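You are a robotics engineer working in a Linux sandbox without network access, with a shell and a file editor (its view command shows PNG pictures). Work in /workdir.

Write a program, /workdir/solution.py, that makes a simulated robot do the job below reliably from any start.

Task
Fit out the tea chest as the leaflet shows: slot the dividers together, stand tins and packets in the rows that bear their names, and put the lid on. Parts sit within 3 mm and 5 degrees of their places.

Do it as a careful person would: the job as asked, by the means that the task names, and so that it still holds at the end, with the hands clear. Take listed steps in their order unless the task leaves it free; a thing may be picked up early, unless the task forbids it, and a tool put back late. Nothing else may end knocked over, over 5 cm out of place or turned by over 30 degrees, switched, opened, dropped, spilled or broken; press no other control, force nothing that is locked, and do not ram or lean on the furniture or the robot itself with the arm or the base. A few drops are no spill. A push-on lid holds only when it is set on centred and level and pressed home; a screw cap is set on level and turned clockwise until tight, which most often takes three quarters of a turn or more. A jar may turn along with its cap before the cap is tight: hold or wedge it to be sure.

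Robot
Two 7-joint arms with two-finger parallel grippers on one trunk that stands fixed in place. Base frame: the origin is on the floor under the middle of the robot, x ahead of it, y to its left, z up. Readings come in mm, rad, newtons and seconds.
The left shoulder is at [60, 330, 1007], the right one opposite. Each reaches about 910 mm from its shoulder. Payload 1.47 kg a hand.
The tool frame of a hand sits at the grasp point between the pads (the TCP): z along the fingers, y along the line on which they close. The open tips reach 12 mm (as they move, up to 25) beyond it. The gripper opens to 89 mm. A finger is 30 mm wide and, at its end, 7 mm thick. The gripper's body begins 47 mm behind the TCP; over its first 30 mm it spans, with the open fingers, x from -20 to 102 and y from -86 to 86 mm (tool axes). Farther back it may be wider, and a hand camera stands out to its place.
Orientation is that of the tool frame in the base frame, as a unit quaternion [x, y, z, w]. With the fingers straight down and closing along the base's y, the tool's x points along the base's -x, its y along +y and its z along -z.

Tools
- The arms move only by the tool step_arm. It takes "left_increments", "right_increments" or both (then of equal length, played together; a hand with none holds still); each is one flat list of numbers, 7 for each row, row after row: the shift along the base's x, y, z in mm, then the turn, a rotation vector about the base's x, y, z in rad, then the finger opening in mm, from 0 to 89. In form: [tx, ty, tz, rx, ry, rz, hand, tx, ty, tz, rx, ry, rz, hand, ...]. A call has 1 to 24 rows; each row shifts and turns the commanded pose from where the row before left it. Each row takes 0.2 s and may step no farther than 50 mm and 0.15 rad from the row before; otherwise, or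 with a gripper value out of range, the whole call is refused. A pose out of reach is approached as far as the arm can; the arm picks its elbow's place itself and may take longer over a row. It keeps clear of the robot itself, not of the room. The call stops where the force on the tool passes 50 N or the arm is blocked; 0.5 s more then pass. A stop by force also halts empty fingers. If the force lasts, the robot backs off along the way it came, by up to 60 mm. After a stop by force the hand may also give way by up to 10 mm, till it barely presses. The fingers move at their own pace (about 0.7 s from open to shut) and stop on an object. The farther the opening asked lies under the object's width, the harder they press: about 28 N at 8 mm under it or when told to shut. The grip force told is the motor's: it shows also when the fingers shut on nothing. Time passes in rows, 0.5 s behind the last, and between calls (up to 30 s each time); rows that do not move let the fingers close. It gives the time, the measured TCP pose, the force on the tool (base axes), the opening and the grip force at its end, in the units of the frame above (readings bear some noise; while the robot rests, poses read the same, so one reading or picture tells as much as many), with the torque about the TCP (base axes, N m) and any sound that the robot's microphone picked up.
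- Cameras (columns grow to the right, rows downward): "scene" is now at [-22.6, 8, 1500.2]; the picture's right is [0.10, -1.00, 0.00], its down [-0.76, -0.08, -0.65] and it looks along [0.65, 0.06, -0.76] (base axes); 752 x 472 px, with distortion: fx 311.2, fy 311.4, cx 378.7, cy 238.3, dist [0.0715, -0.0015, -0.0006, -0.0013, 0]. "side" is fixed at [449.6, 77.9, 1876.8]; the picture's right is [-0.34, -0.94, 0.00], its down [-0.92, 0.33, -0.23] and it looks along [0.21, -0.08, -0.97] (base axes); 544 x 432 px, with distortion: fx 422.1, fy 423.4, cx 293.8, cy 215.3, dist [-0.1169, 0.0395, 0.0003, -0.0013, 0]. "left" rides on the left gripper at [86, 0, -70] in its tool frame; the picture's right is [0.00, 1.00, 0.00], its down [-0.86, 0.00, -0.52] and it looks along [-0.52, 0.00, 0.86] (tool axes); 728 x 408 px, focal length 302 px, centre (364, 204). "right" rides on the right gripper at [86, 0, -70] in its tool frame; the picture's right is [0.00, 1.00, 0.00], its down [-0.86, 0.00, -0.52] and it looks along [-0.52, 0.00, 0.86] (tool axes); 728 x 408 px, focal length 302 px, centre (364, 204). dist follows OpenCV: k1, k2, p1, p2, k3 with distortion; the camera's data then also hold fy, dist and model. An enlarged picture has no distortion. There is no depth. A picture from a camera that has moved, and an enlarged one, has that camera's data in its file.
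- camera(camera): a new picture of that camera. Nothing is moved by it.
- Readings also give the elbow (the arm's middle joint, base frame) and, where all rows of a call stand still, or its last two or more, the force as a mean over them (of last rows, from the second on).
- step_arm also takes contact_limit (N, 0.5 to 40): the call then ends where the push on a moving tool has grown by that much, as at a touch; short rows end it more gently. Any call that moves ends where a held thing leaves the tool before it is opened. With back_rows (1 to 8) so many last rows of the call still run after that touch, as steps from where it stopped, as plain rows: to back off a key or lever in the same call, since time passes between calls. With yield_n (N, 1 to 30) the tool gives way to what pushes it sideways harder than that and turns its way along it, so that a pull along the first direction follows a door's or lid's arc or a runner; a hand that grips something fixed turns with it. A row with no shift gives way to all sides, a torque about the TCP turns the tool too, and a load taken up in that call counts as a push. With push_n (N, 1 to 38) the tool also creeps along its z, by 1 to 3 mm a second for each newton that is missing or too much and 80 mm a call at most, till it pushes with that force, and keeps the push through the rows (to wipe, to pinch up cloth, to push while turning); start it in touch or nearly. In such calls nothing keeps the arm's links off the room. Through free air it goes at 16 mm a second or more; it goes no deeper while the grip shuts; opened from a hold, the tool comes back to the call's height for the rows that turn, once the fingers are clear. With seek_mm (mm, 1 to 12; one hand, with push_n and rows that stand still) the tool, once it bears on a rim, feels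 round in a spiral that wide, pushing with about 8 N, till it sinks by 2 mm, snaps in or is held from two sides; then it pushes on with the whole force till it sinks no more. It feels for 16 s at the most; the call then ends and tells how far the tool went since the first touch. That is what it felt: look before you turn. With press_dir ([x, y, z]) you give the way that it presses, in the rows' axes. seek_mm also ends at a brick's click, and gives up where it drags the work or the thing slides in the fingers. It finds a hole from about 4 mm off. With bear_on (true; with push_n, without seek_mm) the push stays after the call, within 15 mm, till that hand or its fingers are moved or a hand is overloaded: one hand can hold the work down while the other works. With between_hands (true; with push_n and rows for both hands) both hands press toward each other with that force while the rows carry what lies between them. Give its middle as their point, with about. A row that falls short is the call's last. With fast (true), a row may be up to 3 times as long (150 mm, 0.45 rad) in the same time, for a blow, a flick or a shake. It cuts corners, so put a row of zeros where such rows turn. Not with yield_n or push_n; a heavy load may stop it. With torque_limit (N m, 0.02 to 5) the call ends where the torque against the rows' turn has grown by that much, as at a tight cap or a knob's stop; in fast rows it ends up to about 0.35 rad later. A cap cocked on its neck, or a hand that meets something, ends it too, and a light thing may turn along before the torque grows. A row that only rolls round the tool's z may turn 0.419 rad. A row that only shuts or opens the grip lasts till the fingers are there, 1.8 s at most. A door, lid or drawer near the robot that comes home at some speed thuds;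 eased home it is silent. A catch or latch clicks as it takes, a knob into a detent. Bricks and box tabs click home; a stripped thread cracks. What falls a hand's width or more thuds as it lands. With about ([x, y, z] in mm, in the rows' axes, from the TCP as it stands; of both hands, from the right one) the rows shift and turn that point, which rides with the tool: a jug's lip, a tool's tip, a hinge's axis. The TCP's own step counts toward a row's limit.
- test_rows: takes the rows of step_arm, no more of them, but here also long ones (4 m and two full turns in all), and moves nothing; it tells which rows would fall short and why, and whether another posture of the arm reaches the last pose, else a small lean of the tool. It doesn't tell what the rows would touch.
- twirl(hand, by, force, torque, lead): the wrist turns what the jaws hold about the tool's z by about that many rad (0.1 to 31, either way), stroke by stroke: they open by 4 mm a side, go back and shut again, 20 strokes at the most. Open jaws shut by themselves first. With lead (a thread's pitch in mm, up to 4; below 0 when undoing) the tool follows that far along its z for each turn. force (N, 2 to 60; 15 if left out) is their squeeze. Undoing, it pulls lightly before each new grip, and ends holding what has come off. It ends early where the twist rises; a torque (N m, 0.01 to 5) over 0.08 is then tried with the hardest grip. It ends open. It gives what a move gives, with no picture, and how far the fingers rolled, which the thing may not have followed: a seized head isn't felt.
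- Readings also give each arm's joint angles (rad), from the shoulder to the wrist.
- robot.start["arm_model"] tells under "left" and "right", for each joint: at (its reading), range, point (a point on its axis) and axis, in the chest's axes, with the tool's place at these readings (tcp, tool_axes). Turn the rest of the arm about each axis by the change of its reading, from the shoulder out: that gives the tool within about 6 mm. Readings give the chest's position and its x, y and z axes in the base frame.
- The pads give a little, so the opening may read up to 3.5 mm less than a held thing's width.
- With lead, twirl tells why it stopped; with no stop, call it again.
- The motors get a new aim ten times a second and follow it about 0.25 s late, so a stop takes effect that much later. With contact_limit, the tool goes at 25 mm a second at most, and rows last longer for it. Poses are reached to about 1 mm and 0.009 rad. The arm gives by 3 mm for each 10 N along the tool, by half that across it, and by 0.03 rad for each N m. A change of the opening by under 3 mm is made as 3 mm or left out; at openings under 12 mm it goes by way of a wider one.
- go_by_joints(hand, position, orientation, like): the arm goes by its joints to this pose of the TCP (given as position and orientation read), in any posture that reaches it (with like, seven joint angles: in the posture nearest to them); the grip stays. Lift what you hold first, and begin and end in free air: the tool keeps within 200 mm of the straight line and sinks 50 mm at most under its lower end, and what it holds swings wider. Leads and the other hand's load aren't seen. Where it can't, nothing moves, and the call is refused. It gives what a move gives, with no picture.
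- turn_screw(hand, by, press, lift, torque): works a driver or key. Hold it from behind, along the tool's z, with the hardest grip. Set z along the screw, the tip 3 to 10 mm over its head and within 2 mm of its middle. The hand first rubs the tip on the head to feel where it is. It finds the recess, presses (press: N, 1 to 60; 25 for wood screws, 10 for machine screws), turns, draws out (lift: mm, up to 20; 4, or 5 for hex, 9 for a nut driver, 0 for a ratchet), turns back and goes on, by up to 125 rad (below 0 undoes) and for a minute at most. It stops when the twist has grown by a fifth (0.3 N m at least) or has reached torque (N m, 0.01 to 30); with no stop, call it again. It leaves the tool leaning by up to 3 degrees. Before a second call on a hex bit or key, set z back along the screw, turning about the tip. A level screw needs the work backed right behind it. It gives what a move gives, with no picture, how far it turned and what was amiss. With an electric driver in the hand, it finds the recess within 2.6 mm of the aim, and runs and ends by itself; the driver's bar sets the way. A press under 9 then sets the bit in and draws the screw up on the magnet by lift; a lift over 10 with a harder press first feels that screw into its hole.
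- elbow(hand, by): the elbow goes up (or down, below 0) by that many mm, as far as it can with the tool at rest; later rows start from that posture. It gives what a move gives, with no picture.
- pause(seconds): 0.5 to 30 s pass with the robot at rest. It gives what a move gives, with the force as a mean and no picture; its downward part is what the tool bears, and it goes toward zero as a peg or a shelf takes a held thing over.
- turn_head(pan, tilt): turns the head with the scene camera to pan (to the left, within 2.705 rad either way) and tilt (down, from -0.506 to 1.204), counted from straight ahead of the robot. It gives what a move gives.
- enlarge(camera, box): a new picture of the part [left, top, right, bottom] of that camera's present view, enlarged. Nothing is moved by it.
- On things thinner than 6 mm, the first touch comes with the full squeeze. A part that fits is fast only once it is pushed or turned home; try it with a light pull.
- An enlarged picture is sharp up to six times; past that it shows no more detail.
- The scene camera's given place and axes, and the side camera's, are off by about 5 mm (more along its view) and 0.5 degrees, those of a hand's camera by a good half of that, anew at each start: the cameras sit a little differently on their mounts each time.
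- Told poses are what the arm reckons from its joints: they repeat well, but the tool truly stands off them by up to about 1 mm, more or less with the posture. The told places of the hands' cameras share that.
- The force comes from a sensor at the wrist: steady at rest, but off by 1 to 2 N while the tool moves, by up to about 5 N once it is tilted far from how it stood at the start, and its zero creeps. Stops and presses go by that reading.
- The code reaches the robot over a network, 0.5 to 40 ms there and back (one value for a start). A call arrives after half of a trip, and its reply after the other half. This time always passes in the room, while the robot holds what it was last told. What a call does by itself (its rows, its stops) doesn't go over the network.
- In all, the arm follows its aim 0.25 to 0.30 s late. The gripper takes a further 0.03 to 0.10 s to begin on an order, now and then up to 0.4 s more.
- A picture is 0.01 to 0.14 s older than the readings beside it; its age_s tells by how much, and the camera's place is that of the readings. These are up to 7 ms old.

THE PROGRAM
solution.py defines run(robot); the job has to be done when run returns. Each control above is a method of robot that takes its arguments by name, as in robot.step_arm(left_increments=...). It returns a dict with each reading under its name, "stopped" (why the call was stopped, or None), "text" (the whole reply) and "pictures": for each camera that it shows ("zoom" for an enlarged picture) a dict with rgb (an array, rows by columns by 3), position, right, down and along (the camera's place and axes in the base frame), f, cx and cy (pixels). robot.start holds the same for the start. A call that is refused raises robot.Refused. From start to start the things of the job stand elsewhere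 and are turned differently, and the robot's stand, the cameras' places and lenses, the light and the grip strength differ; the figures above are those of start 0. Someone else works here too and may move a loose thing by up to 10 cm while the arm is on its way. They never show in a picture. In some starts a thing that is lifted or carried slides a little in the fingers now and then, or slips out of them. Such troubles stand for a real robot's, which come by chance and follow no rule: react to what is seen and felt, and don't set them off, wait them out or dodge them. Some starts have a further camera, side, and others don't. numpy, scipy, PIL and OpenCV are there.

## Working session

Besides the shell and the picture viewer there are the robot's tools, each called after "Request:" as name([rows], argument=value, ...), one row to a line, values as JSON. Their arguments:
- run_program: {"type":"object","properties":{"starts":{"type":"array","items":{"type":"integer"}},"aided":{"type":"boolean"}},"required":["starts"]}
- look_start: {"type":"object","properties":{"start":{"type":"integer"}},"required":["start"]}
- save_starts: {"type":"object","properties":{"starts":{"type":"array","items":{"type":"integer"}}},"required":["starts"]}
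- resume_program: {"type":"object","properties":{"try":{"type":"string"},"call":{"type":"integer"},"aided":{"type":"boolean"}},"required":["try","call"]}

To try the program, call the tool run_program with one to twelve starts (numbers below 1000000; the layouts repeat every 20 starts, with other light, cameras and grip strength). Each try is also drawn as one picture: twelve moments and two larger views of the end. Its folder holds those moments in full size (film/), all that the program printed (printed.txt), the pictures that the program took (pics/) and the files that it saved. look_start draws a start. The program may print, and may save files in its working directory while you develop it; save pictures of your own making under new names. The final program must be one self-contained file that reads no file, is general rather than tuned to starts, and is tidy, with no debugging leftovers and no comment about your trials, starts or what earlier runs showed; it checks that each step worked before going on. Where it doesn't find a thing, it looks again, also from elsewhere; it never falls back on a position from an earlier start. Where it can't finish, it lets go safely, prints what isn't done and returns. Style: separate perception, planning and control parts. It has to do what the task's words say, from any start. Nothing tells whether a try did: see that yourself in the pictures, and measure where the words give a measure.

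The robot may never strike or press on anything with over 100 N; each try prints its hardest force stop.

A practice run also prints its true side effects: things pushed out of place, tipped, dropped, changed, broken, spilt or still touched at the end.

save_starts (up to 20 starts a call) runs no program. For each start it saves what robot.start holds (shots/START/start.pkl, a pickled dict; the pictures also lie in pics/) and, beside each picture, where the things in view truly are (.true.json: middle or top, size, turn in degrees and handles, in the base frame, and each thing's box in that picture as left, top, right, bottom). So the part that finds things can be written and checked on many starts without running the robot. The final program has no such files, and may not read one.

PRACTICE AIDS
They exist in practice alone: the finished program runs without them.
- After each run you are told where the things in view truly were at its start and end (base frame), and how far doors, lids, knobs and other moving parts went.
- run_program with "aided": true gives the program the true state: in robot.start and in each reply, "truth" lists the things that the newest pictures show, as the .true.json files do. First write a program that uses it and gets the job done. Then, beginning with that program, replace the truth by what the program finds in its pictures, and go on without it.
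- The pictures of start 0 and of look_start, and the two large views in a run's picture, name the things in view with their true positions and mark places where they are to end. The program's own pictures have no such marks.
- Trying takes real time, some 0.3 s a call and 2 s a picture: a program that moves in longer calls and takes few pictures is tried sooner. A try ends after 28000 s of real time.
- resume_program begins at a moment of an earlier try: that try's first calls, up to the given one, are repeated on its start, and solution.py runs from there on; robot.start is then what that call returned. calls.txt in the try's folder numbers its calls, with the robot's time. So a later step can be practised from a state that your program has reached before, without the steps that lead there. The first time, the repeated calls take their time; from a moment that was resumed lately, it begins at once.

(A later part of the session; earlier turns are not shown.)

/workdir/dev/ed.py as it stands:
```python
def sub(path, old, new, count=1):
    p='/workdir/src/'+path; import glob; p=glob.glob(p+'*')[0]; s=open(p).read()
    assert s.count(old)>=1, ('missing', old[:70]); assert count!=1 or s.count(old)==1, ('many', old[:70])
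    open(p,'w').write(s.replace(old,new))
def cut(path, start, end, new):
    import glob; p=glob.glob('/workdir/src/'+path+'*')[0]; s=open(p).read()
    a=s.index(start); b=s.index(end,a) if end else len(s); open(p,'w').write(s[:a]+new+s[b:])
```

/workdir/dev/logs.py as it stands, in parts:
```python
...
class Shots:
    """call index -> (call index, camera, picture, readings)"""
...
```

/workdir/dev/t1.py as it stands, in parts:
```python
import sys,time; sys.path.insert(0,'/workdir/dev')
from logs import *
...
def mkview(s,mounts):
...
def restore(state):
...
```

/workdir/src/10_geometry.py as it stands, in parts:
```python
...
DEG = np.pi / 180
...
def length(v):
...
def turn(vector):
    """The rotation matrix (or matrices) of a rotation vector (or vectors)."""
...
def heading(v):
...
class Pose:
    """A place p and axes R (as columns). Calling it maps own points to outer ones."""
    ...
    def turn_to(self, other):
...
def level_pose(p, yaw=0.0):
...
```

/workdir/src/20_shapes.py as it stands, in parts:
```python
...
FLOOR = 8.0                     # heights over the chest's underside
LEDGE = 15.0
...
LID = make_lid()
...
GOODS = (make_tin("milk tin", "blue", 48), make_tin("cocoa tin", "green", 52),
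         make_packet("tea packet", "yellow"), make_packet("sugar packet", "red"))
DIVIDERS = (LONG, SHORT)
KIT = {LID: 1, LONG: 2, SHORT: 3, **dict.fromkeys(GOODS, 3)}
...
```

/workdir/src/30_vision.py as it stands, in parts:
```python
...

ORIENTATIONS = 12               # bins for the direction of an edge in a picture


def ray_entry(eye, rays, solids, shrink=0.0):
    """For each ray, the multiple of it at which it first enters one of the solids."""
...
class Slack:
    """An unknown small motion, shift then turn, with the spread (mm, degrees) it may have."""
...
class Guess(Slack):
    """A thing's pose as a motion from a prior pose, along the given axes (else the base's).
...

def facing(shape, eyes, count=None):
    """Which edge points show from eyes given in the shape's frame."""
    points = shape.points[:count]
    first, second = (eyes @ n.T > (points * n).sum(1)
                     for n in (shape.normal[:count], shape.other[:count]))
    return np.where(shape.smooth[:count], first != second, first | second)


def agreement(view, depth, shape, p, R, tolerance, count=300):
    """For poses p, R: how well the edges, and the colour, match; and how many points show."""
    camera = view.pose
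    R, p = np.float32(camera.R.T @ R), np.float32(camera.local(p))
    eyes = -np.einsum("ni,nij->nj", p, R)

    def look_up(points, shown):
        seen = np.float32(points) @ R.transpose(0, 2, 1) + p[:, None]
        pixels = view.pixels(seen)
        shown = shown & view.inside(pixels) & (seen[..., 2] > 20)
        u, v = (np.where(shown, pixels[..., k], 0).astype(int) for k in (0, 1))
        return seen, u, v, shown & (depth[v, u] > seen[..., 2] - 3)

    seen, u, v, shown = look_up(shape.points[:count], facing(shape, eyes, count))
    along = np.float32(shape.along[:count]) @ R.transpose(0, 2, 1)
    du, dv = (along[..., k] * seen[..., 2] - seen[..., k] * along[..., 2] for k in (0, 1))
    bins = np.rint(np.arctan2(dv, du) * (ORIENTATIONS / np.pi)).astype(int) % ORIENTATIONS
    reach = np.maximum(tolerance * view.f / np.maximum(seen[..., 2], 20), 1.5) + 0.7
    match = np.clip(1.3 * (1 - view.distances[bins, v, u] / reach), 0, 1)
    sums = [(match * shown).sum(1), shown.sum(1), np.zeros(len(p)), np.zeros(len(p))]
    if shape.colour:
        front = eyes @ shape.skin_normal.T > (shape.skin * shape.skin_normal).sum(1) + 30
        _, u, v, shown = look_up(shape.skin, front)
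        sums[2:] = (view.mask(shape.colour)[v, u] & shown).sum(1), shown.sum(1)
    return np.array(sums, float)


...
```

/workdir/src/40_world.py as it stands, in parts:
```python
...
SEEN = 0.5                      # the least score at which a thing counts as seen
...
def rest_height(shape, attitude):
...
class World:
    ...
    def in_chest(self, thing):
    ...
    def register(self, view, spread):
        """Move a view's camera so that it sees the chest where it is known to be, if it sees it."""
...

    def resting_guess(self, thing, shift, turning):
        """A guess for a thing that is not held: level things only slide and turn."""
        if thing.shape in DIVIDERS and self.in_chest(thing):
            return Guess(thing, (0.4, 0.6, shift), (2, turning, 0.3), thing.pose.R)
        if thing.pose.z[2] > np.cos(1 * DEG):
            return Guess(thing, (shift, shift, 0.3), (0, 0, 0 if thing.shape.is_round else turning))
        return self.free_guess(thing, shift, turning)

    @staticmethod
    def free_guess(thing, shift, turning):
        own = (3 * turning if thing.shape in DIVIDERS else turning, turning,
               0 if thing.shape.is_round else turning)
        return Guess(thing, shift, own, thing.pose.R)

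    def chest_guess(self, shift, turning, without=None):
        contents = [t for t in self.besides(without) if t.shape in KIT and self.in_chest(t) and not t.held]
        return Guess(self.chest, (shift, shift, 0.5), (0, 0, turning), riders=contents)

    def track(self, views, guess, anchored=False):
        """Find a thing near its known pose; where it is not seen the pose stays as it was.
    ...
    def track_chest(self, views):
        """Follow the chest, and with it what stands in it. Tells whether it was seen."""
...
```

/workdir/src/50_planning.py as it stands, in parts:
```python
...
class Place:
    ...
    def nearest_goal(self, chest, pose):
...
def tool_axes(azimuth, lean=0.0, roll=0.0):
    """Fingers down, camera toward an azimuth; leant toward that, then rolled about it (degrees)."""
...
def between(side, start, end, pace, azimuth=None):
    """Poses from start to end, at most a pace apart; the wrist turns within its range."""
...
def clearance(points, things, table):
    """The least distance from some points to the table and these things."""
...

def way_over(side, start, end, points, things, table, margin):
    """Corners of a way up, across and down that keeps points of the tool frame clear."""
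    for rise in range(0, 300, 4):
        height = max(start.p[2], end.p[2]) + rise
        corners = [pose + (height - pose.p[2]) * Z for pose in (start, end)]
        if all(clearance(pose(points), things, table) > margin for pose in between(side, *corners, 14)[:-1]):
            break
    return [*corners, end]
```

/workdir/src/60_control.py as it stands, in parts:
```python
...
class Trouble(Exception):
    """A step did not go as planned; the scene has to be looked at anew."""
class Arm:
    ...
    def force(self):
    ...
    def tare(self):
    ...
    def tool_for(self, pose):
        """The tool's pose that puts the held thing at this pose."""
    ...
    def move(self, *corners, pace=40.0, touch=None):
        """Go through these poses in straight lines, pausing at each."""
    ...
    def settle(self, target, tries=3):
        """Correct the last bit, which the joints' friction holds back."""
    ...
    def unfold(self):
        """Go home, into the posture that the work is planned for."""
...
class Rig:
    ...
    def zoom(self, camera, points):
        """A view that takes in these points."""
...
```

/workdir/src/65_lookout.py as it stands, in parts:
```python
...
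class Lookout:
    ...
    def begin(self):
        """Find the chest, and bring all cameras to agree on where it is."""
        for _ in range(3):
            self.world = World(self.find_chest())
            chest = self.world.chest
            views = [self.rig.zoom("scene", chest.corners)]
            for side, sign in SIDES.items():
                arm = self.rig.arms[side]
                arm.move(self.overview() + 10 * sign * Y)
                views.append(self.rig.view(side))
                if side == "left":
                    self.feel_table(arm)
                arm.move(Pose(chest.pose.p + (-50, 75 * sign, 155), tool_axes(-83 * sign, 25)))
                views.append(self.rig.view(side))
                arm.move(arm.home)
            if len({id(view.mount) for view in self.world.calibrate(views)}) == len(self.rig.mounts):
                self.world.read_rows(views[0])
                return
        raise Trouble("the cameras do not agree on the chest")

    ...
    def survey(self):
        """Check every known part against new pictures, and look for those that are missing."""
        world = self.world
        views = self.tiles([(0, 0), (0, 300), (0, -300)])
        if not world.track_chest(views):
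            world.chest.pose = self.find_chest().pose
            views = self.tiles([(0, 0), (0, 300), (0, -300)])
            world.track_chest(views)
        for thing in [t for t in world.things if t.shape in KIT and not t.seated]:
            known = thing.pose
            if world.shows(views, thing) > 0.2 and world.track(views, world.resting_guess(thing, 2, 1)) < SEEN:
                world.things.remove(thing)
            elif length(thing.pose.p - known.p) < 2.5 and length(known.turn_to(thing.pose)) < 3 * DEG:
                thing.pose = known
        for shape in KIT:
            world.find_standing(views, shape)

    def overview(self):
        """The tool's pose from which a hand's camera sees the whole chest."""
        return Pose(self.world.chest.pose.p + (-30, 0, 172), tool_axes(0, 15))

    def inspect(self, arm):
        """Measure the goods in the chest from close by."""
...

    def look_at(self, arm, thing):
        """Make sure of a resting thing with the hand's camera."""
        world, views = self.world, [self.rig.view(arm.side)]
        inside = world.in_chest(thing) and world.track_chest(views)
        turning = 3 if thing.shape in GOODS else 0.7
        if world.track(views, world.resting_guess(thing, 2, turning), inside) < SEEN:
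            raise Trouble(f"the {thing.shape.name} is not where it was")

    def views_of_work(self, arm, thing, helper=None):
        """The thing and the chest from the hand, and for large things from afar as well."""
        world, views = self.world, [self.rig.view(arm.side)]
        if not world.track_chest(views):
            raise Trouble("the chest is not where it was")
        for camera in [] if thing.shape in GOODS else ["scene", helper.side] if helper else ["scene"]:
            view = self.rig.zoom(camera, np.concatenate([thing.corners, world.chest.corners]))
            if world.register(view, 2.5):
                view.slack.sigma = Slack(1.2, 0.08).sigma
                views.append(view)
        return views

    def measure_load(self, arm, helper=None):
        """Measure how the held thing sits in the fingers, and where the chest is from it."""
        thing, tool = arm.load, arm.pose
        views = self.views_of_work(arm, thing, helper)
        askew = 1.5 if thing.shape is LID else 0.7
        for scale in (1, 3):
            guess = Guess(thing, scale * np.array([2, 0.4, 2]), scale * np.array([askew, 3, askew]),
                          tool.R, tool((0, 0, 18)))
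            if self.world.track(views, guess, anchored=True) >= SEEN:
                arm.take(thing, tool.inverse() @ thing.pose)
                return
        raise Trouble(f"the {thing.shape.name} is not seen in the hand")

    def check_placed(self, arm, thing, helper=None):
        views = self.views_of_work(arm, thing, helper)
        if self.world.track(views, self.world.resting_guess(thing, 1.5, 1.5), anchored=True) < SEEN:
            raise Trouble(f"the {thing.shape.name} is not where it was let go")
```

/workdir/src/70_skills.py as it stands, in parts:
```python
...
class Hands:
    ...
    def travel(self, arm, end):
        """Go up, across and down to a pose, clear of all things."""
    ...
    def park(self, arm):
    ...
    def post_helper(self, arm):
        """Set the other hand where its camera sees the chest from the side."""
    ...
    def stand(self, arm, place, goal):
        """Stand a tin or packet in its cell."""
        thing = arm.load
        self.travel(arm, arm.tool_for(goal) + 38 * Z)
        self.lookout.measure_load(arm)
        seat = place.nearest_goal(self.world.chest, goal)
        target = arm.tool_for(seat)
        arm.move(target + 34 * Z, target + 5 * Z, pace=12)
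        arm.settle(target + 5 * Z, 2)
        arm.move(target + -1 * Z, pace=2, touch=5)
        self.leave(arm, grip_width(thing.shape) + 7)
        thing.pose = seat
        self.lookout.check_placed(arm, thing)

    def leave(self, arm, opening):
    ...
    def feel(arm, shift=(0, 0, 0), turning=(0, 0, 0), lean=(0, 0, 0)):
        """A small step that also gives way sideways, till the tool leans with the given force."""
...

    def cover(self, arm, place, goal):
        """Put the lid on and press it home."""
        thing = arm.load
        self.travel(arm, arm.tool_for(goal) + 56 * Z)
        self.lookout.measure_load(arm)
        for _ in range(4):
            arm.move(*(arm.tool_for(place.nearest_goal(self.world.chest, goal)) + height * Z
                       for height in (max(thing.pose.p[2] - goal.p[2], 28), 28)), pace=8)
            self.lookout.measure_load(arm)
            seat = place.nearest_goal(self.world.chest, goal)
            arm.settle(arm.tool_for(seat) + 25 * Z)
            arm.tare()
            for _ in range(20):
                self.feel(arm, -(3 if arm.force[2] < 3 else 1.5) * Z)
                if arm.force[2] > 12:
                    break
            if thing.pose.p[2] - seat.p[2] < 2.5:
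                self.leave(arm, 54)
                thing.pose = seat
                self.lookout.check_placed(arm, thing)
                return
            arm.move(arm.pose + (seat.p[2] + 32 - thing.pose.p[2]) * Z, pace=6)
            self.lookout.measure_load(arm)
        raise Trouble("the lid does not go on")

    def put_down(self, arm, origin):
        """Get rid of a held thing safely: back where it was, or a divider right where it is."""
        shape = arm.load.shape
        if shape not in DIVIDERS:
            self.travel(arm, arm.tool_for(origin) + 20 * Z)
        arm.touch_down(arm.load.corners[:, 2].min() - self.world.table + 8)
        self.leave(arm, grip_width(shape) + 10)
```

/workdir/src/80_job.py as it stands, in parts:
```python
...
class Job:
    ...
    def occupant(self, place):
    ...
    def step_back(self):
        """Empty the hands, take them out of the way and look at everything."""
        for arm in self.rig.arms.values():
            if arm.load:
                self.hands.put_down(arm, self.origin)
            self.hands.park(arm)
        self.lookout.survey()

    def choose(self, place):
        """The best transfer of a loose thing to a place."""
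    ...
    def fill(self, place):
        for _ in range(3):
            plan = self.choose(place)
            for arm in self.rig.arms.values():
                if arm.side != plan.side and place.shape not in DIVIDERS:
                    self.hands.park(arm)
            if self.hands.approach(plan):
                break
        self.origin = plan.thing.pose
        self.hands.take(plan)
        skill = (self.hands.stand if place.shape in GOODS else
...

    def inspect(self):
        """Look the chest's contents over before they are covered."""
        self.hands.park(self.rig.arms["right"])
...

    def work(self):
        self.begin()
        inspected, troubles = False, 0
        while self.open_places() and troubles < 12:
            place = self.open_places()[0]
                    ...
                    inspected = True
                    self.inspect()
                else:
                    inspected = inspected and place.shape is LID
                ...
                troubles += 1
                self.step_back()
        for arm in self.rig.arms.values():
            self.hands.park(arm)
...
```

View /workdir/v/a.png

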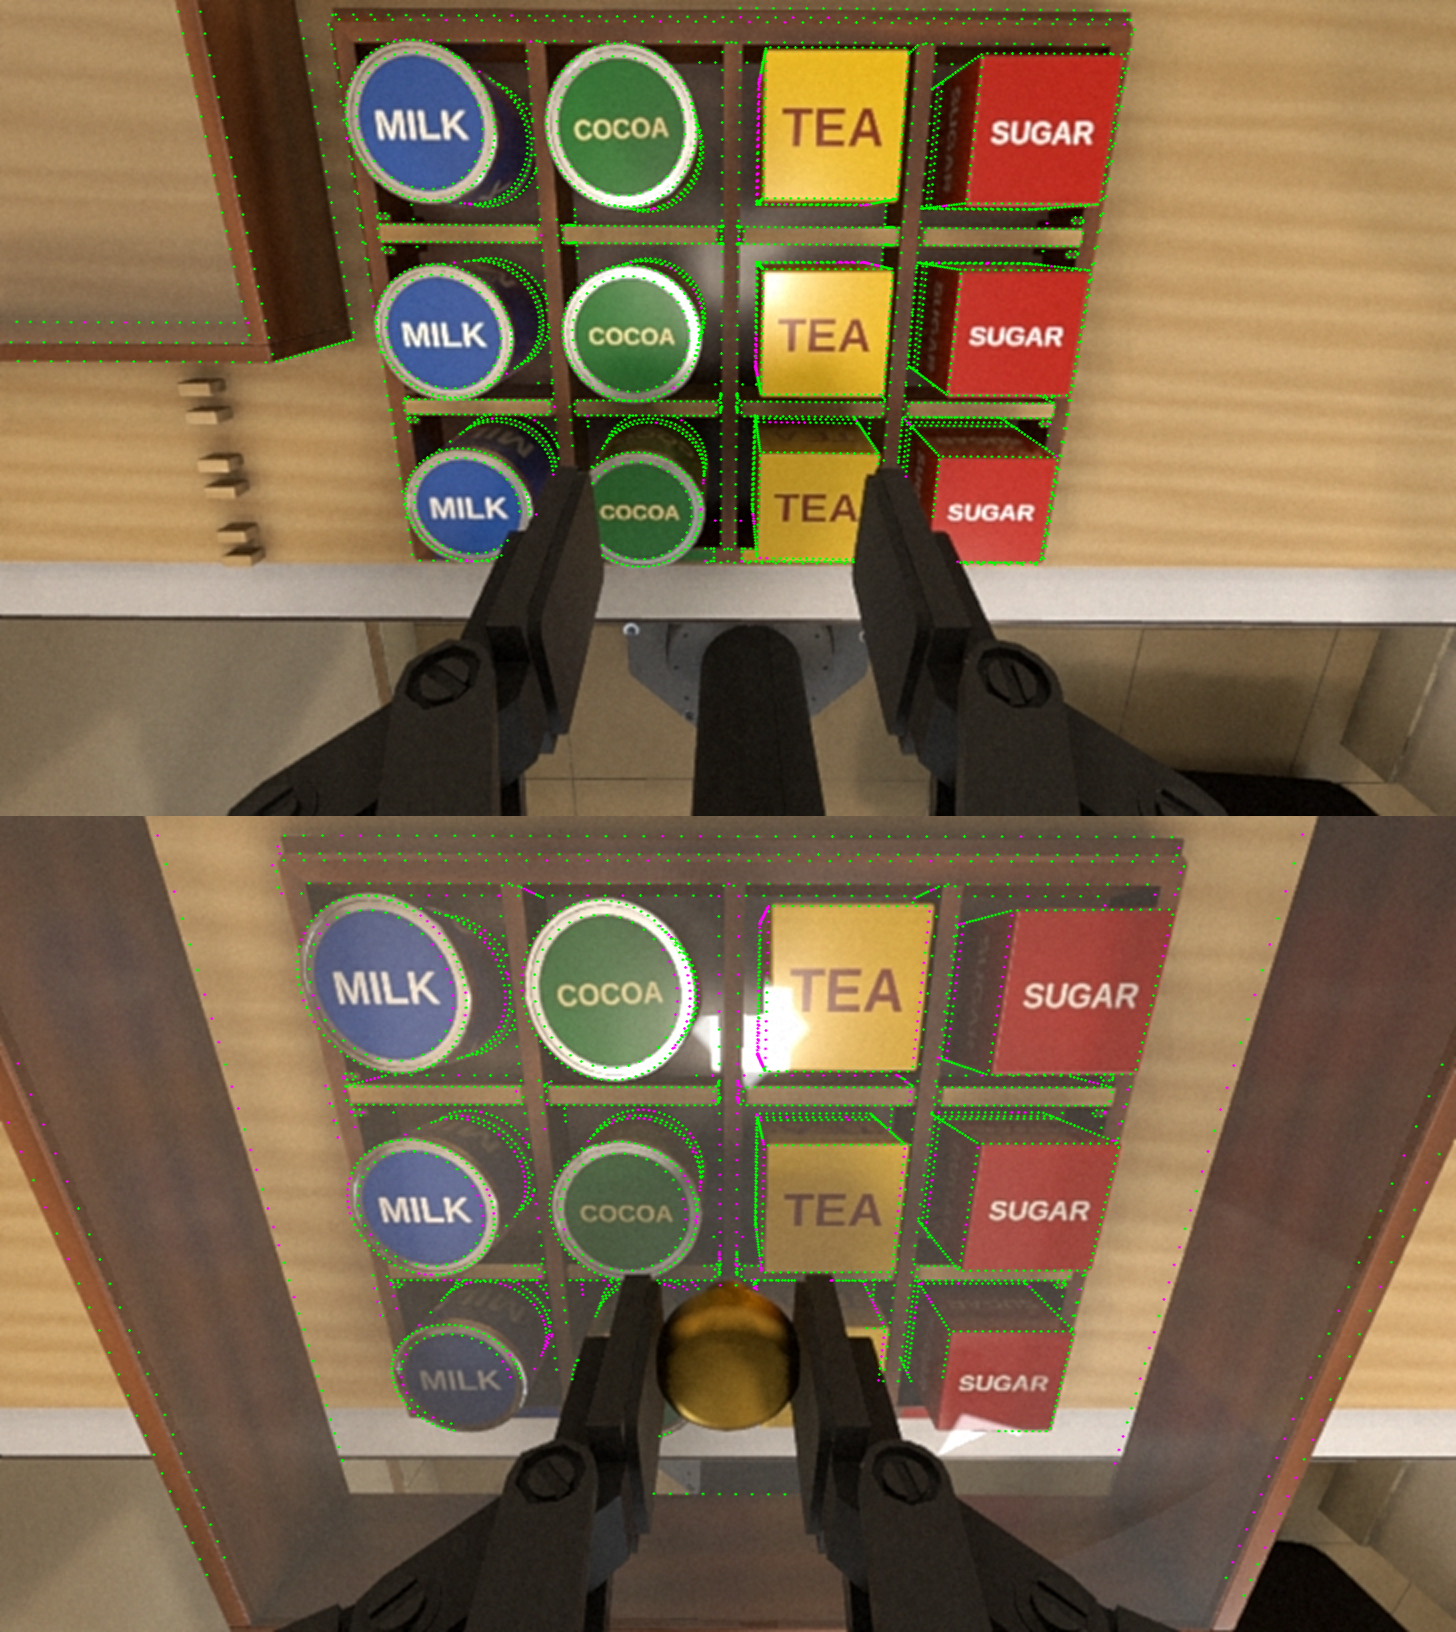

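```bash
cd /workdir; cat > /tmp/e.py <<'E'
import sys; sys.path.insert(0,'/workdir/dev')
from ed import *
cut('30','def facing(','def agreement','''def facing(shape, eyes, count=None):
    """Which edge points show from eyes given in the shape's frame, and not just at a graze."""
    points = shape.points[:count]
    first, second = (eyes @ n.T - (points * n).sum(1) for n in (shape.normal[:count], shape.other[:count]))
    graze = GRAZE * np.linalg.norm(eyes, axis=-1, keepdims=True)
    return np.where(shape.smooth[:count], first * second < 0, np.maximum(first, second) > graze)


''')
sub('30','''in a picture

''','''in a picture
GRAZE = 0.2                     # the sine of the flattest angle at which a face's edges are used

''')
cut('40','    def resting_guess','    @staticmethod\n    def free_guess','''    def level(self, thing):
        """Set a thing that nearly stands on the table or in the chest exactly so. Tells if it does."""
        pose, floor = thing.pose, self.table
        if thing.shape in KIT and self.in_chest(thing):
            floor = self.chest.pose.p[2] + (LEDGE if thing.shape is LID else FLOOR)
        z = floor + rest_height(thing.shape, np.eye(3))
        if abs(pose.p[2] - z) > 2.5 or (1 - pose.z[2] ** 2) * thing.shape.radius ** 2 > 4 or pose.z[2] < 0:
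            return False
        thing.pose = level_pose((*pose.p[:2], z), heading(pose.x))
        return True

    def resting_guess(self, thing, shift, turning):
        """A guess for a thing that is not held: level things only slide and turn."""
        if thing.shape in DIVIDERS and self.in_chest(thing):
            return Guess(thing, (0.4, 0.6, shift), (2, turning, 0.3), thing.pose.R)
        if not self.level(thing):
            return self.free_guess(thing, shift, turning)
        if thing.shape is LID and self.in_chest(thing):
            return Guess(thing, shift, 0.7)
        return Guess(thing, (shift, shift, 0.3), (0, 0, 0 if thing.shape.is_round else turning))

''')
sub('40','''        return Guess(self.chest, (shift, shift, 0.5), (0, 0, turning), riders=contents)''','''        guess = Guess(self.chest, (shift, shift, 0.5), (0, 0, turning), riders=contents)
        guess.prior = guess.prior + (self.table - guess.prior.p[2]) * Z
        guess.value[2] = self.chest.pose.p[2] - self.table
        return guess''')
cut('50','def way_over',None,'''def way_over(side, start, end, points, things, table, margin):
    """Corners of a way up, across and down that keeps points of the tool frame clear."""
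    lowest = min(start.p[2], end.p[2])
    for height in np.arange(lowest, table + 330, 4):
        corners = [pose + max(height - pose.p[2], 0) * Z for pose in (start, end)]
        poses = [corners[0], *between(side, *corners, 14)[:-1]]
        if all(clearance(pose(points), things, table) > margin for pose in poses):
            break
    return [*corners, end]
''')
sub('50','for height in np.arange(lowest, table + 330, 4):','for height in np.arange(lowest, lowest + 240, 4):')
cut('65','    def views_of_work','    def measure_load','''    def views_of_work(self, arm, thing, helper=None):
        """The thing and the chest from the hand, and for large things from afar as well."""
        world, views = self.world, [self.rig.view(arm.side)]
        seen = world.track_chest(views)
        for camera in ("scene", helper.side) if helper else ():
            view = self.rig.zoom(camera, np.concatenate([thing.corners, world.chest.corners]))
            if world.register(view, 2.5):
                view.slack.sigma = Slack(1.2, 0.08).sigma
                views.append(view)
        if not seen and len(views) == 1:
            raise Trouble("the chest is not where it was")
        return views

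''')
cut('70','    def cover(','    def put_down','''    def cover(self, arm, place, goal):
        """Put the lid on and press it home."""
        thing, helper = arm.load, self.post_helper(arm)
        self.travel(arm, arm.tool_for(goal) + 56 * Z)
        for _ in range(4):
            for height in (30, 24):
                self.lookout.measure_load(arm, helper)
                seat = place.nearest_goal(self.world.chest, goal)
                target = arm.tool_for(seat)
                arm.move(target + max(thing.pose.p[2] - seat.p[2], height) * Z, target + height * Z, pace=8)
            arm.settle(target + height * Z)
            arm.tare()
            for _ in range(20):
                self.feel(arm, -(3 if arm.force[2] < 3 else 2) * Z)
                if arm.force[2] > 14:
                    break
            if thing.pose.p[2] - seat.p[2] < 2.5:
                self.leave(arm, 54)
                thing.pose = seat
                self.lookout.check_placed(arm, thing, helper)
                return
            arm.move(arm.pose + (seat.p[2] + 32 - thing.pose.p[2]) * Z, pace=6)
        raise Trouble("the lid does not go on")

''')
sub('80','''            plan = self.choose(place)
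''','''            if self.occupant(place):
                return
            plan = self.choose(place)
''')
sub('80','''            self.hands.park(arm)
        self.lookout.survey()''','''            self.hands.park(arm)
            arm.unfold()
        self.lookout.survey()''')
E
python3 /tmp/e.py; ./mk; cat > dev/t9.py <<'E'
exec(open('/workdir/dev/t1.py').read())
S=Shots('010')
for c in (5,17,25):
    W,m=restore(S.log[c][2]['state']); v=mkview(S[c],m); tr=S.log[c][2]['truth']
    print(W.track(v and [v],W.chest_guess(1.5,.5)),W.chest.pose.p)
    for th in [t for t in W.things if t.shape in GOODS]:
        s=W.track([v],W.resting_guess(th,1.5,1.5),True); t=min(tr,key=lambda t:length(t['centre']-th.pose.p))
        print(th.shape.name[:5],f'{s:.2f}',t['centre']-th.pose.p,end='; ')
    print()
E
python3 dev/t9.py;  python3 dev/t8.py 009_start101 1 | sed 's/  */ /g'
```

```text
1832 solution.py
0.5467184777874564 [670.16  40.33 727.95]
milk  0.74 [-0.59 -1.03 -0.15]; milk  0.67 [-0.02 -0.34  0.  ]; milk  0.74 [-0.35 -0.24 -0.1 ]; cocoa 0.78 [-0.83 -0.93 -0.09]; cocoa 0.58 [-0.7  -0.06 -0.  ]; cocoa 0.77 [-0.33 -0.81 -0.12]; tea p 0.77 [-0.18 -0.26 -0.11]; tea p 0.75 [-0.53 -1.06 -0.14]; tea p 0.52 [ 1.15 -0.53 -0.06]; sugar 0.71 [-0.75 -0.25 -0.09]; sugar 0.59 [-0.8  -0.05 -0.1 ]; sugar 0.62 [-0.31 -1.09 -0.09]; 
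0.5804352342036733 [670.27  39.98 728.18]
milk  0.73 [-0.7  -0.68 -0.38]; milk  0.68 [-0.02 -0.06 -0.21]; milk  0.76 [-0.47  0.04 -0.31]; cocoa 0.77 [-0.92 -0.61 -0.32]; cocoa 0.52 [-0.76  0.29 -0.24]; cocoa 0.75 [-0.46 -0.46 -0.34]; tea p 0.73 [-0.44  0.07 -0.35]; tea p 0.74 [-0.43 -0.72 -0.38]; tea p 0.53 [-1.21 -0.03 -0.3 ]; sugar 0.66 [-0.83  0.05 -0.33]; sugar 0.64 [-0.96  0.32 -0.33]; sugar 0.66 [-0.4  -0.64 -0.27]; 
0.5377692245855564 [669.4   39.84 727.48]
milk  0.73 [ 0.02 -0.36  0.32]; milk  0.70 [0.59 0.02 0.46]; milk  0.72 [0.26 0.27 0.38]; cocoa 0.78 [-0.16 -0.38  0.37]; cocoa 0.56 [0.16 0.59 0.46]; cocoa 0.76 [ 0.4  -0.18  0.36]; tea p 0.71 [0.56 0.2  0.35]; tea p 0.77 [ 0.42 -0.47  0.32]; tea p 0.54 [-0.35  0.06  0.39]; sugar 0.70 [0.29 0.18 0.4 ]; sugar 0.54 [0.11 0.25 0.38]; sugar 0.66 [ 0.47 -0.46  0.41]; 
263 l milk held 0.85 tilt [-0.22 -0.11] 0 chest [669.36 39.31 728.45] true-rel [668.67 39.43 727.06]
270 l milk rest 0.67 tilt [-0. 0.] 0 chest [669.27 39.09 727.9 ] true-rel [668.71 39.43 727.87]
279 r milk held 0.81 tilt [-0.14 -0.06] 0 chest [668.25 39.37 727.82] true-rel [667.76 39.16 725.47]
286 r milk rest 0.75 tilt [0. 0.] 0 chest [667.7 39.46 727.81] true-rel [668.69 39.54 727.85]
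288 r milk rest 0.66 tilt [-0. 0.] 0 chest [667.84 39.61 727.85] true-rel [668.47 39.7 728.04]
294 r milk held 0.81 tilt [-0.46 -0.18] 0 chest [667.71 39.61 727.92] true-rel [668.29 39.9 727.54]
300 r milk rest 0.77 tilt [0. 0.] 0 chest [667.44 39.63 727.64] true-rel [668.94 39.2 727.84]
302 r milk rest 0.67 tilt [-0. 0.] 0 chest [667.81 39.27 727.93] true-rel [668.75 39.46 728.03]
308 r milk held 0.78 tilt [-0.23 0.17] 0 chest [668.26 39.54 727.85] true-rel [668.46 39.41 726.03]
314 r milk rest 0.75 tilt [0. 0.] 0 chest [667.66 39.67 727.93] true-rel [668.82 39.83 727.86]
316 r milk rest 0.67 tilt [-0. -0.] 0 chest [667.67 39.27 727.59] true-rel [668.77 39.59 727.86]
322 r milk held 0.80 tilt [-0.52 -0.12] 0 chest [667.95 39.56 727.61] true-rel [669.22 39.9 727.48]
327 r milk rest 0.76 tilt [0. 0.] 0 chest [667.34 39.42 727.82] true-rel [669.48 40.05 727.83]
329 r milk rest 0.67 tilt [0. 0.] 0 chest [668.17 39.45 728.26] true-rel [669.56 39.92 727.85]
334 r milk held 0.82 tilt [-0.55 -0.38] 0 chest [667.93 39.56 727.93] true-rel [669.12 39.64 728.06]
341 r milk rest 0.72 tilt [0. 0.] 0 chest [667.89 39.52 727.91] true-rel [669.03 39.83 727.84]
350 r milk held 0.83 tilt [-0.74 -0.22] 0 chest [668.07 39.03 728. ] true-rel [669.22 39.53 729.4 ]
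357 r milk rest 0.70 tilt [-0. 0.] 0 chest [668.13 38.79 728.09] true-rel [668.98 39.57 727.81]
364 r cocoa held 0.76 tilt [-1.37 0.07] 0 chest [667.48 40.07 727.91] true-rel [669.11 39.61 728.71]
369 r cocoa rest 0.75 tilt [0. 0.] 0 chest [667.43 40.08 727.64] true-rel [669.57 40.21 727.82]
377 r cocoa held 0.86 tilt [-0.78 0.04] 0 chest [668.22 39.25 727.72] true-rel [668.54 39.17 728.11]
382 r cocoa rest 0.67 tilt [-0. -0.] 0 chest [668.72 39.45 728.27] true-rel [668.48 39.63 727.8 ]
391 r cocoa held 0.86 tilt [-0.31 -0.19] 0 chest [668.35 39.4 728.18] true-rel [668.83 38.94 727.16]
396 r cocoa rest 0.71 tilt [-0. 0.] 0 chest [668.35 39.25 727.86] true-rel [669.15 39.56 727.68]
404 r tea p held 0.85 tilt [-0.83 0.13] 0 chest [668.4 39.85 728.31] true-rel [669.35 39.66 727.7 ]
410 r tea p rest 0.64 tilt [ 0. -0.] 0 chest [668.61 39.6 728.33] true-rel [668.65 39.4 727.53]
418 r tea p held 0.86 tilt [-0.21 0.09] 0 chest [668.24 39.98 728.43] true-rel [668.57 39.8 728.39]
424 r tea p rest 0.74 tilt [ 0. -0.] 0 chest [668.56 39.58 728.14] true-rel [668.96 40.02 727.55]
432 r tea p held 0.87 tilt [-0.9 -0.08] 0 chest [668.71 39.4 728.21] true-rel [669.1 39.6 727.59]
439 r tea p rest 0.74 tilt [-0. 0.] 0 chest [668.6 39.47 728.39] true-rel [668.83 39.77 727.67]
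447 r sugar held 0.87 tilt [-0.28 -0.01] 0 chest [668.69 40.06 728.07] true-rel [668.69 40.64 727.4 ]
452 r sugar rest 0.74 tilt [-0. -0.] 0 chest [668.89 39.55 728.06] true-rel [669.73 39.76 727.52]
460 r sugar held 0.88 tilt [-0.95 -0.11] 0 chest [669.24 40. 728.49] true-rel [669.08 39.37 727.41]
467 r sugar rest 0.73 tilt [0. 0.] 0 chest [669.12 39.64 728.47] true-rel [669.72 40.25 727.67]
475 r sugar held 0.85 tilt [-0.28 0.28] 0 chest [669.22 39.62 728.93] true-rel [668.71 39.17 727.07]
482 r sugar rest 0.80 tilt [-0. -0.] 0 chest [669.11 39.47 729.03] true-rel [669.21 39.53 727.63]
```

```bash
cd /workdir; cat > /tmp/e.py <<'E'
import sys; sys.path.insert(0,'/workdir/dev')
from ed import *
cut('65','    def overview','    def look_at','')
sub('65','arm.move(self.overview() + 10 * sign * Y)','arm.move(Pose(chest.pose.p + (-30, 10 * sign, 172), tool_axes(0, 15)))')
sub('65','length(thing.pose.p - known.p) < 2.5 and length(known.turn_to(thing.pose)) < 3 * DEG','length(thing.pose.p - known.p) < 1.6 and length(known.turn_to(thing.pose)) < 2 * DEG')
cut('80','    def inspect(self):','    def work','')
sub('80','''                    self.inspect()
''','''                    self.step_back()
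''')
sub('70','arm.move(target + -1 * Z, pace=2, touch=5)','arm.move(target + -3 * Z, pace=2, touch=4)')
E
python3 /tmp/e.py; ./rs 009_start100 439
```

```text
1813 solution.py
```

Request:
resume_program(try="009_start100", call=439, aided=true)

```text
start 100: the program ran to its end; ended at 631 s after 72 calls; force stops 0; side effects: none; picture: runs/011_start100/film.png
truly, at the start (base frame, mm): milk tin middle [769.0, -160.0, 752.0], turned -90.0 degrees; milk tin middle [684.0, -312.0, 752.0], turned -90.0 degrees; milk tin middle [599.0, -160.0, 752.0], turned -90.0 degrees; cocoa tin middle [769.0, -236.0, 754.0], turned -90.0 degrees; cocoa tin middle [684.0, -388.0, 754.0], turned -90.0 degrees; cocoa tin middle [599.0, -236.0, 754.0], turned -90.0 degrees; tea packet middle [769.0, -312.0, 753.0], turned -90.0 degrees; tea packet middle [684.0, -160.0, 753.0], turned -90.0 degrees; tea packet middle [599.0, -312.0, 753.0], turned -90.0 degrees; sugar packet middle [769.0, -388.0, 753.0], turned -90.0 degrees; sugar packet middle [684.0, -236.0, 753.0], turned -90.0 degrees; sugar packet middle [599.0, -388.0, 753.0], turned -90.0 degrees; long divider middle [819.0, 40.0, 742.0], turned -90.0 degrees; long divider middle [859.0, 40.0, 742.0], turned -90.0 degrees; short divider middle [558.0, 345.0, 742.0], turned -90.0 degrees; short divider middle [594.0, 345.0, 742.0], turned -90.0 degrees
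truly, at the end (base frame, mm): milk tin middle [669.0, 139.0, 760.0], turned -90.0 degrees; milk tin middle [603.0, 139.0, 760.0], turned -90.0 degrees; milk tin middle [736.0, 138.0, 760.0], turned -90.0 degrees; cocoa tin middle [735.0, 74.0, 762.0], turned -88.0 degrees; cocoa tin middle [603.0, 73.0, 762.0], turned -90.0 degrees; cocoa tin middle [669.0, 73.0, 762.0], turned -90.0 degrees; tea packet middle [604.0, 7.0, 761.0], turned -90.0 degrees; tea packet middle [736.0, 7.0, 761.0], turned -90.0 degrees; tea packet middle [670.0, 7.0, 761.0], turned -90.0 degrees; sugar packet middle [603.0, -59.0, 761.0], turned -90.0 degrees; sugar packet middle [735.0, -59.0, 761.0], turned -90.0 degrees; sugar packet middle [670.0, -59.0, 761.0], turned -90.0 degrees; long divider middle [637.0, 40.0, 750.0], turned -90.0 degrees; long divider middle [703.0, 40.0, 750.0], turned -90.0 degrees; short divider middle [670.0, 106.0, 750.0], turned -180.0 degrees; short divider middle [670.0, -26.0, 750.0], turned 180.0 degrees
Looking again: the chest is not where it was.
Stopped: the chest was not found.
The tea chest is fitted out.
calls 73 pics 32 cpu 10 sim 631.3
```

```bash
cd /workdir; ./nt 011 0 200 | cut -c1-190 | head -120
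```

```text
[4] r t565 n13 [-173.2 -361.4 176.3] -> [430.6 -420.4 1000.2] F [-0.2 -0.2 -0.2] op 51.2 
[5] SURVEY
[8] track chest n3 0.81 [670.2 40. 728.4] yaw 0.1 up [-0. -0.] d [-0.3 -0.5 -0. ] [-0. -0. 0.] 
[8] track lid n3 0.84 [769. 352.2 728.3] yaw -179.8 up [-0. -0.] d [-0.1 0. -0.1] [0. -0. -0.] 
[8] track milk t n3 0.81 [737. 138.8 760.4] yaw 0.1 up [0. 0.] d [0.1 -0. 0. ] [-0. 0. -0.] | [-1. -0.8 -0.4] yaw -90.0 tilt 0
[8] track milk t n3 0.81 [603.2 138.8 760.4] yaw 0.1 up [0. -0.] d [-0.2 -0.2 0.1] [0. 0. 0.] | [-0.2 0.2 -0.4] yaw -90.0 tilt 0
[8] track milk t n3 0.80 [669.7 139.9 760.4] yaw 0.1 up [-0. 0.] d [-0. 0.3 0.1] [-0. -0. 0.] | [-0.7 0.1 -0.4] yaw -90.0 tilt 0
[8] track cocoa n3 0.75 [670.2 73.6 762.4] yaw 0.1 up [-0. 0.] d [0.1 -0.1 0. ] [-0. -0. -0.] | [-1.2 -0.6 -0.4] yaw -90.0 tilt 0
[8] track cocoa n3 0.77 [603.8 73.1 762.4] yaw 0.1 up [-0. -0.] d [-0.2 -0.3 0.1] [0. -0. 0.] | [-0.8 -0.1 -0.4] yaw -90.0 tilt 0
[8] track cocoa n3 0.83 [735.7 74.5 762.4] yaw 0.1 up [0. 0.] d [0.4 0.1 0. ] [-0. 0. 0.] | [-0.7 -0.5 -0.4] yaw -88.0 tilt 0
[8] track tea pa n3 0.75 [670.1 7. 761.4] yaw 0.5 up [-0. 0.] d [-0.9 -0.1 0. ] [-0. -0. -0.] | [-0.1 0. -0.4] yaw -90.0 tilt 0
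[8] track tea pa n3 0.74 [736.1 7.8 761.4] yaw 0.2 up [-0. -0.] d [-0.7 -0.1 0. ] [0. -0. 0.] | [-0.1 -0.8 -0.4] yaw -90.0 tilt 0
[8] track tea pa n3 0.76 [604.5 6.7 761.4] yaw -0.2 up [-0. 0.] d [-0.8 -0.1 0.1] [-0. -0. 0.1] | [-0.5 0.3 -0.4] yaw -90.0 tilt 0
[8] track sugar n3 0.76 [670.5 -59.4 761.4] yaw 0.4 up [-0. 0.] d [-0.8 -0.2 0. ] [-0. -0. 0.2] | [-0.5 0.4 -0.4] yaw -90.0 tilt 0
[8] track sugar n3 0.80 [604.2 -59.3 761.3] yaw 0.3 up [0. -0.] d [-0.2 -0.1 -0. ] [0. 0. 0.2] | [-1.2 0.3 -0.3] yaw -90.0 tilt 0
[8] track sugar n3 0.73 [735.2 -58.5 761.4] yaw 0.6 up [-0. -0.] d [-0.5 -0.2 0. ] [0. -0. 0.6] | [-0.2 -0.5 -0.4] yaw -90.0 tilt 0
[8] SURVEYED missing [] cpu 4
[8] FILL lid [0. 0. 15.] cpu 4
[9] l t575 n11 [334.7 -67.7 -165.1] -> [764.4 352.5 834.7] F [0.1 0.5 0. ] op 54.0 
[10] track lid n1 0.71 [770. 351.6 727.6] yaw -179.8 up [-0. -0.] d [0.8 -0.7 -0.8] [0. -0. 0.] 
[10] approach True
[11] l t576 n1 [1.3 -1. 0.1] -> [766.6 351.2 835.4] F [0.3 0.4 0. ] op 54.0 
[12] l t578 n6 [-0.9 0.3 -25.3] -> [765.1 352.3 810.5] F [0.2 0.4 0.2] op 54.0 
[13] l t578 n1 [0.6 -0.8 -0.4] -> [765.4 351.6 809.9] F [0.3 0.7 -0.3] op 54.0 
[14] l t579 n1 [0. 0. 0.] -> [765.5 351.7 809.9] F [0.1 0.5 0.4] op 27.6 
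[14] take None
[15] r t584 n15 [210.2 169.6 -81.5] -> [640.1 -250.8 917.7] F [-0.8 -0.7 -0.3] op 88.0 
[16] l t588 n18 [-99.7 -311.4 72. ] -> [666.5 40.8 881.8] F [-0.1 0. -3.7] op 27.6 [670.5 40.5 799.5] yaw 180.0 up [0.3 0.1] 
[17] track chest n1 0.45 [670.2 40. 728.4] yaw 0.1 up [-0. -0.] d [0. 0. -0.] [0. 0. 0.] 
[17] track chest n1 0.45 [670.2 40. 728.4] yaw 0.1 up [-0. -0.] d [0. 0. -0.] [0. 0. 0.] 
[19] track lid n3 0.81 [670.5 40.5 800. ] yaw 179.8 up [-0. 0.1] d [-0.3 -0. -0.5] [-0. 0.4 0.2] 
[20] l t591 n6 [-0.7 -1.3 -27.1] -> [664.9 39.5 854.9] F [0.3 -0.2 -3.9] op 27.6 [668.9 39.2 773.1] yaw 179.8 up [-0. 0.1] 
[21] track chest n1 0.62 [670.2 39.9 727.9] yaw 0.1 up [-0. -0.] d [0.4 0.6 -0.5] [-0. 0. 0.] 
[23] track lid n3 0.82 [669.2 39.5 773.1] yaw 179.8 up [-0. 0.1] d [0.4 -0.3 0.1] [-0. -0. 0.] 
[24] l t594 n3 [1. 0.1 -6.1] -> [666.8 39.1 849.3] F [0. -0.4 -3.9] op 27.6 [671.8 39.1 767.5] yaw -179.7 up [-0.5 0.1] 
[25] l t595 n1 [-0.9 0.5 -0.5] -> [666. 40.1 848.3] F [-0.3 -0.1 -3.9] op 27.6 [670.3 40.9 766.5] yaw -179.8 up [-0. -0.4] 
[26] l t595 n1 [-0.1 -0.5 0.5] -> [665.2 39.3 848.7] F [0. -0.4 -4.1] op 27.6 [669.4 39.3 766.8] yaw 179.8 up [0.1 0.1] 
[27] l t596 n1 [0.7 0.3 0.1] -> [666.6 39.5 848.6] F [0.2 -0.3 -4. ] op 27.6 [670.8 39.7 766.7] yaw -179.7 up [0.1 0. ] 
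[28] l t597 n2 [0. 0. -3.] -> [666.1 39.5 845.5] F [-0.1 -0.1 0.1] op 27.6 [670.1 39.7 763.6] yaw -179.7 up [0.2 0. ] 
[29] l t598 n2 [-0. -0. -3.] -> [666.4 39.7 842.3] F [-0.1 -0.1 0.3] op 27.6 [670.4 39.9 760.4] yaw -179.7 up [0.2 0. ] 
[30] l t599 n2 [-0. -0. -3.] -> [666.1 39.5 840.2] F [0. 0.2 0.5] op 27.6 [670.3 39.7 758.3] yaw -179.8 up [0.1 0. ] 
[31] l t600 n2 [0. 0.1 -3. ] -> [666.5 39.9 836.6] F [-0.1 -0.1 0.4] op 27.6 [670.5 40.1 754.7] yaw -179.7 up [0.2 0. ] 
[32] l t601 n2 [-0. -0. -3.] -> [665.7 39.9 833.8] F [0.2 -0.1 0.2] op 27.6 [669.7 40.1 751.9] yaw -179.7 up [0.2 0. ] 
[33] l t602 n2 [0.1 -0. -3. ] -> [665.9 39.9 830.7] F [-0.1 0.1 0.2] op 27.6 [669.9 40.1 748.8] yaw -179.7 up [0.2 0. ] 
[34] l t603 n2 [-0. 0. -3.] -> [666.2 39.9 828.1] F [-0.3 -0.2 0.1] op 27.6 [670.2 40.1 746.2] yaw -179.7 up [0.2 0. ] 
[35] l t605 n2 [-0.1 -0.1 -3. ] -> [665.6 39.7 825.9] F [-0.8 0.2 3.6] op 27.6 [669.8 39.9 744. ] yaw -179.7 up [0.1 0. ] 
[36] l t606 n2 [-0.3 0.1 -2. ] -> [665.7 39.7 825.9] F [-2.2 1.3 7.3] op 27.6 [670. 39.7 744.1] yaw -179.7 up [-0. 0.2] 
[37] l t607 n2 [-0.8 0.5 -2. ] -> [665.6 39.7 825.8] F [-1.6 1.5 9. ] op 27.6 [670.1 39.7 744. ] yaw -179.7 up [-0.1 0.2] 
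[38] l t608 n2 [-0.6 0.5 -2. ] -> [665.6 39.7 825.8] F [-0.1 0.1 10.8] op 27.6 [670.3 39.7 744. ] yaw -179.7 up [-0.2 0.2] 
[39] l t609 n2 [-0. 0. -2.] -> [665.6 39.7 825.8] F [-1.8 0.6 13.5] op 27.6 [670.4 39.7 744. ] yaw -179.7 up [-0.4 0.1] 
[40] l t610 n2 [-0.6 0.2 -2. ] -> [665.6 39.7 825.8] F [-3.4 1.5 16.4] op 27.6 [670.6 39.7 744. ] yaw -179.7 up [-0.5 0.1] 
[41] l t612 n1 [0. 0. 0.] -> [665.2 40. 825.9] F [-0.1 0. 4.2] op 53.6 
[42] l t613 n3 [1.4 -1. 41.8] -> [664.9 40. 855.6] F [0.1 0.1 4.3] op 54.0 
[43] track chest n1 0.31 [670.2 39.9 728. ] yaw 0.1 up [-0. -0.] d [0. 0. -0.4] [0. 0. 0.] 
[43] track chest n1 0.31 [670.2 39.9 728. ] yaw 0.1 up [-0. -0.] d [0. 0. -0.4] [0. 0. 0.] 
[45] TROUBLE the chest is not where it was
[46] l t617 n14 [-234.9 380. 144.4] -> [429.7 420.2 1000.1] F [0.1 0.2 4.3] op 53.6 
[48] r t622 n15 [-210.2 -169. 81.9] -> [429.9 -419.9 999.8] F [0.2 0.2 -0.9] op 88.0 
[49] SURVEY
[52] track chest n3 0.39 [670.2 39.9 728. ] yaw 0.1 up [-0. -0.] d [0. 0. -0.4] [0. 0. 0.] 
[52] track chest n3 0.39 [670.2 39.9 728. ] yaw 0.1 up [-0. -0.] d [0. 0. -0.4] [0. 0. 0.] 
[72] TROUBLE the chest was not found
```

```bash
cd /workdir; cat > /tmp/e.py <<'E'
import sys; sys.path.insert(0,'/workdir/dev')
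from ed import *
cut('65','    def check_placed',None,'''    def check_placed(self, arm, thing, helper=None):
        views = self.views_of_work(arm, thing, helper)
        if self.world.track(views, self.world.resting_guess(thing, 1.5, 1.5), anchored=True) < SEEN:
            raise Trouble(f"the {thing.shape.name} is not where it was let go")

    def check_lid(self, arm, lid, helper):
        """The lid hides the chest, but it sinks to the ledge only where the chest is under it."""
        views = [self.rig.view(arm.side), *(self.rig.zoom(camera, lid.corners) for camera in ("scene", helper.side))]
        for view in views[1:]:
            view.slack.sigma = Slack(1.2, 0.08).sigma
        seat = lid.pose
        if self.world.track(views, Guess(lid, 2, 0.7)) < SEEN:
            raise Trouble("the lid is not where it was let go")
        if self.world.level(lid):
            lid.pose, lid.seated = seat, True
''')
sub('70','''                thing.pose = seat
                self.lookout.check_placed(arm, thing, helper)
                return
            arm.move(arm.pose + (seat.p[2] + 32''','''                thing.pose = seat
                self.lookout.check_lid(arm, thing, helper)
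                return
            arm.move(arm.pose + (seat.p[2] + 32''')
sub('80','troubles < 12','troubles < 5')
E
python3 /tmp/e.py; ./mk
```

```text
1824 solution.py
```

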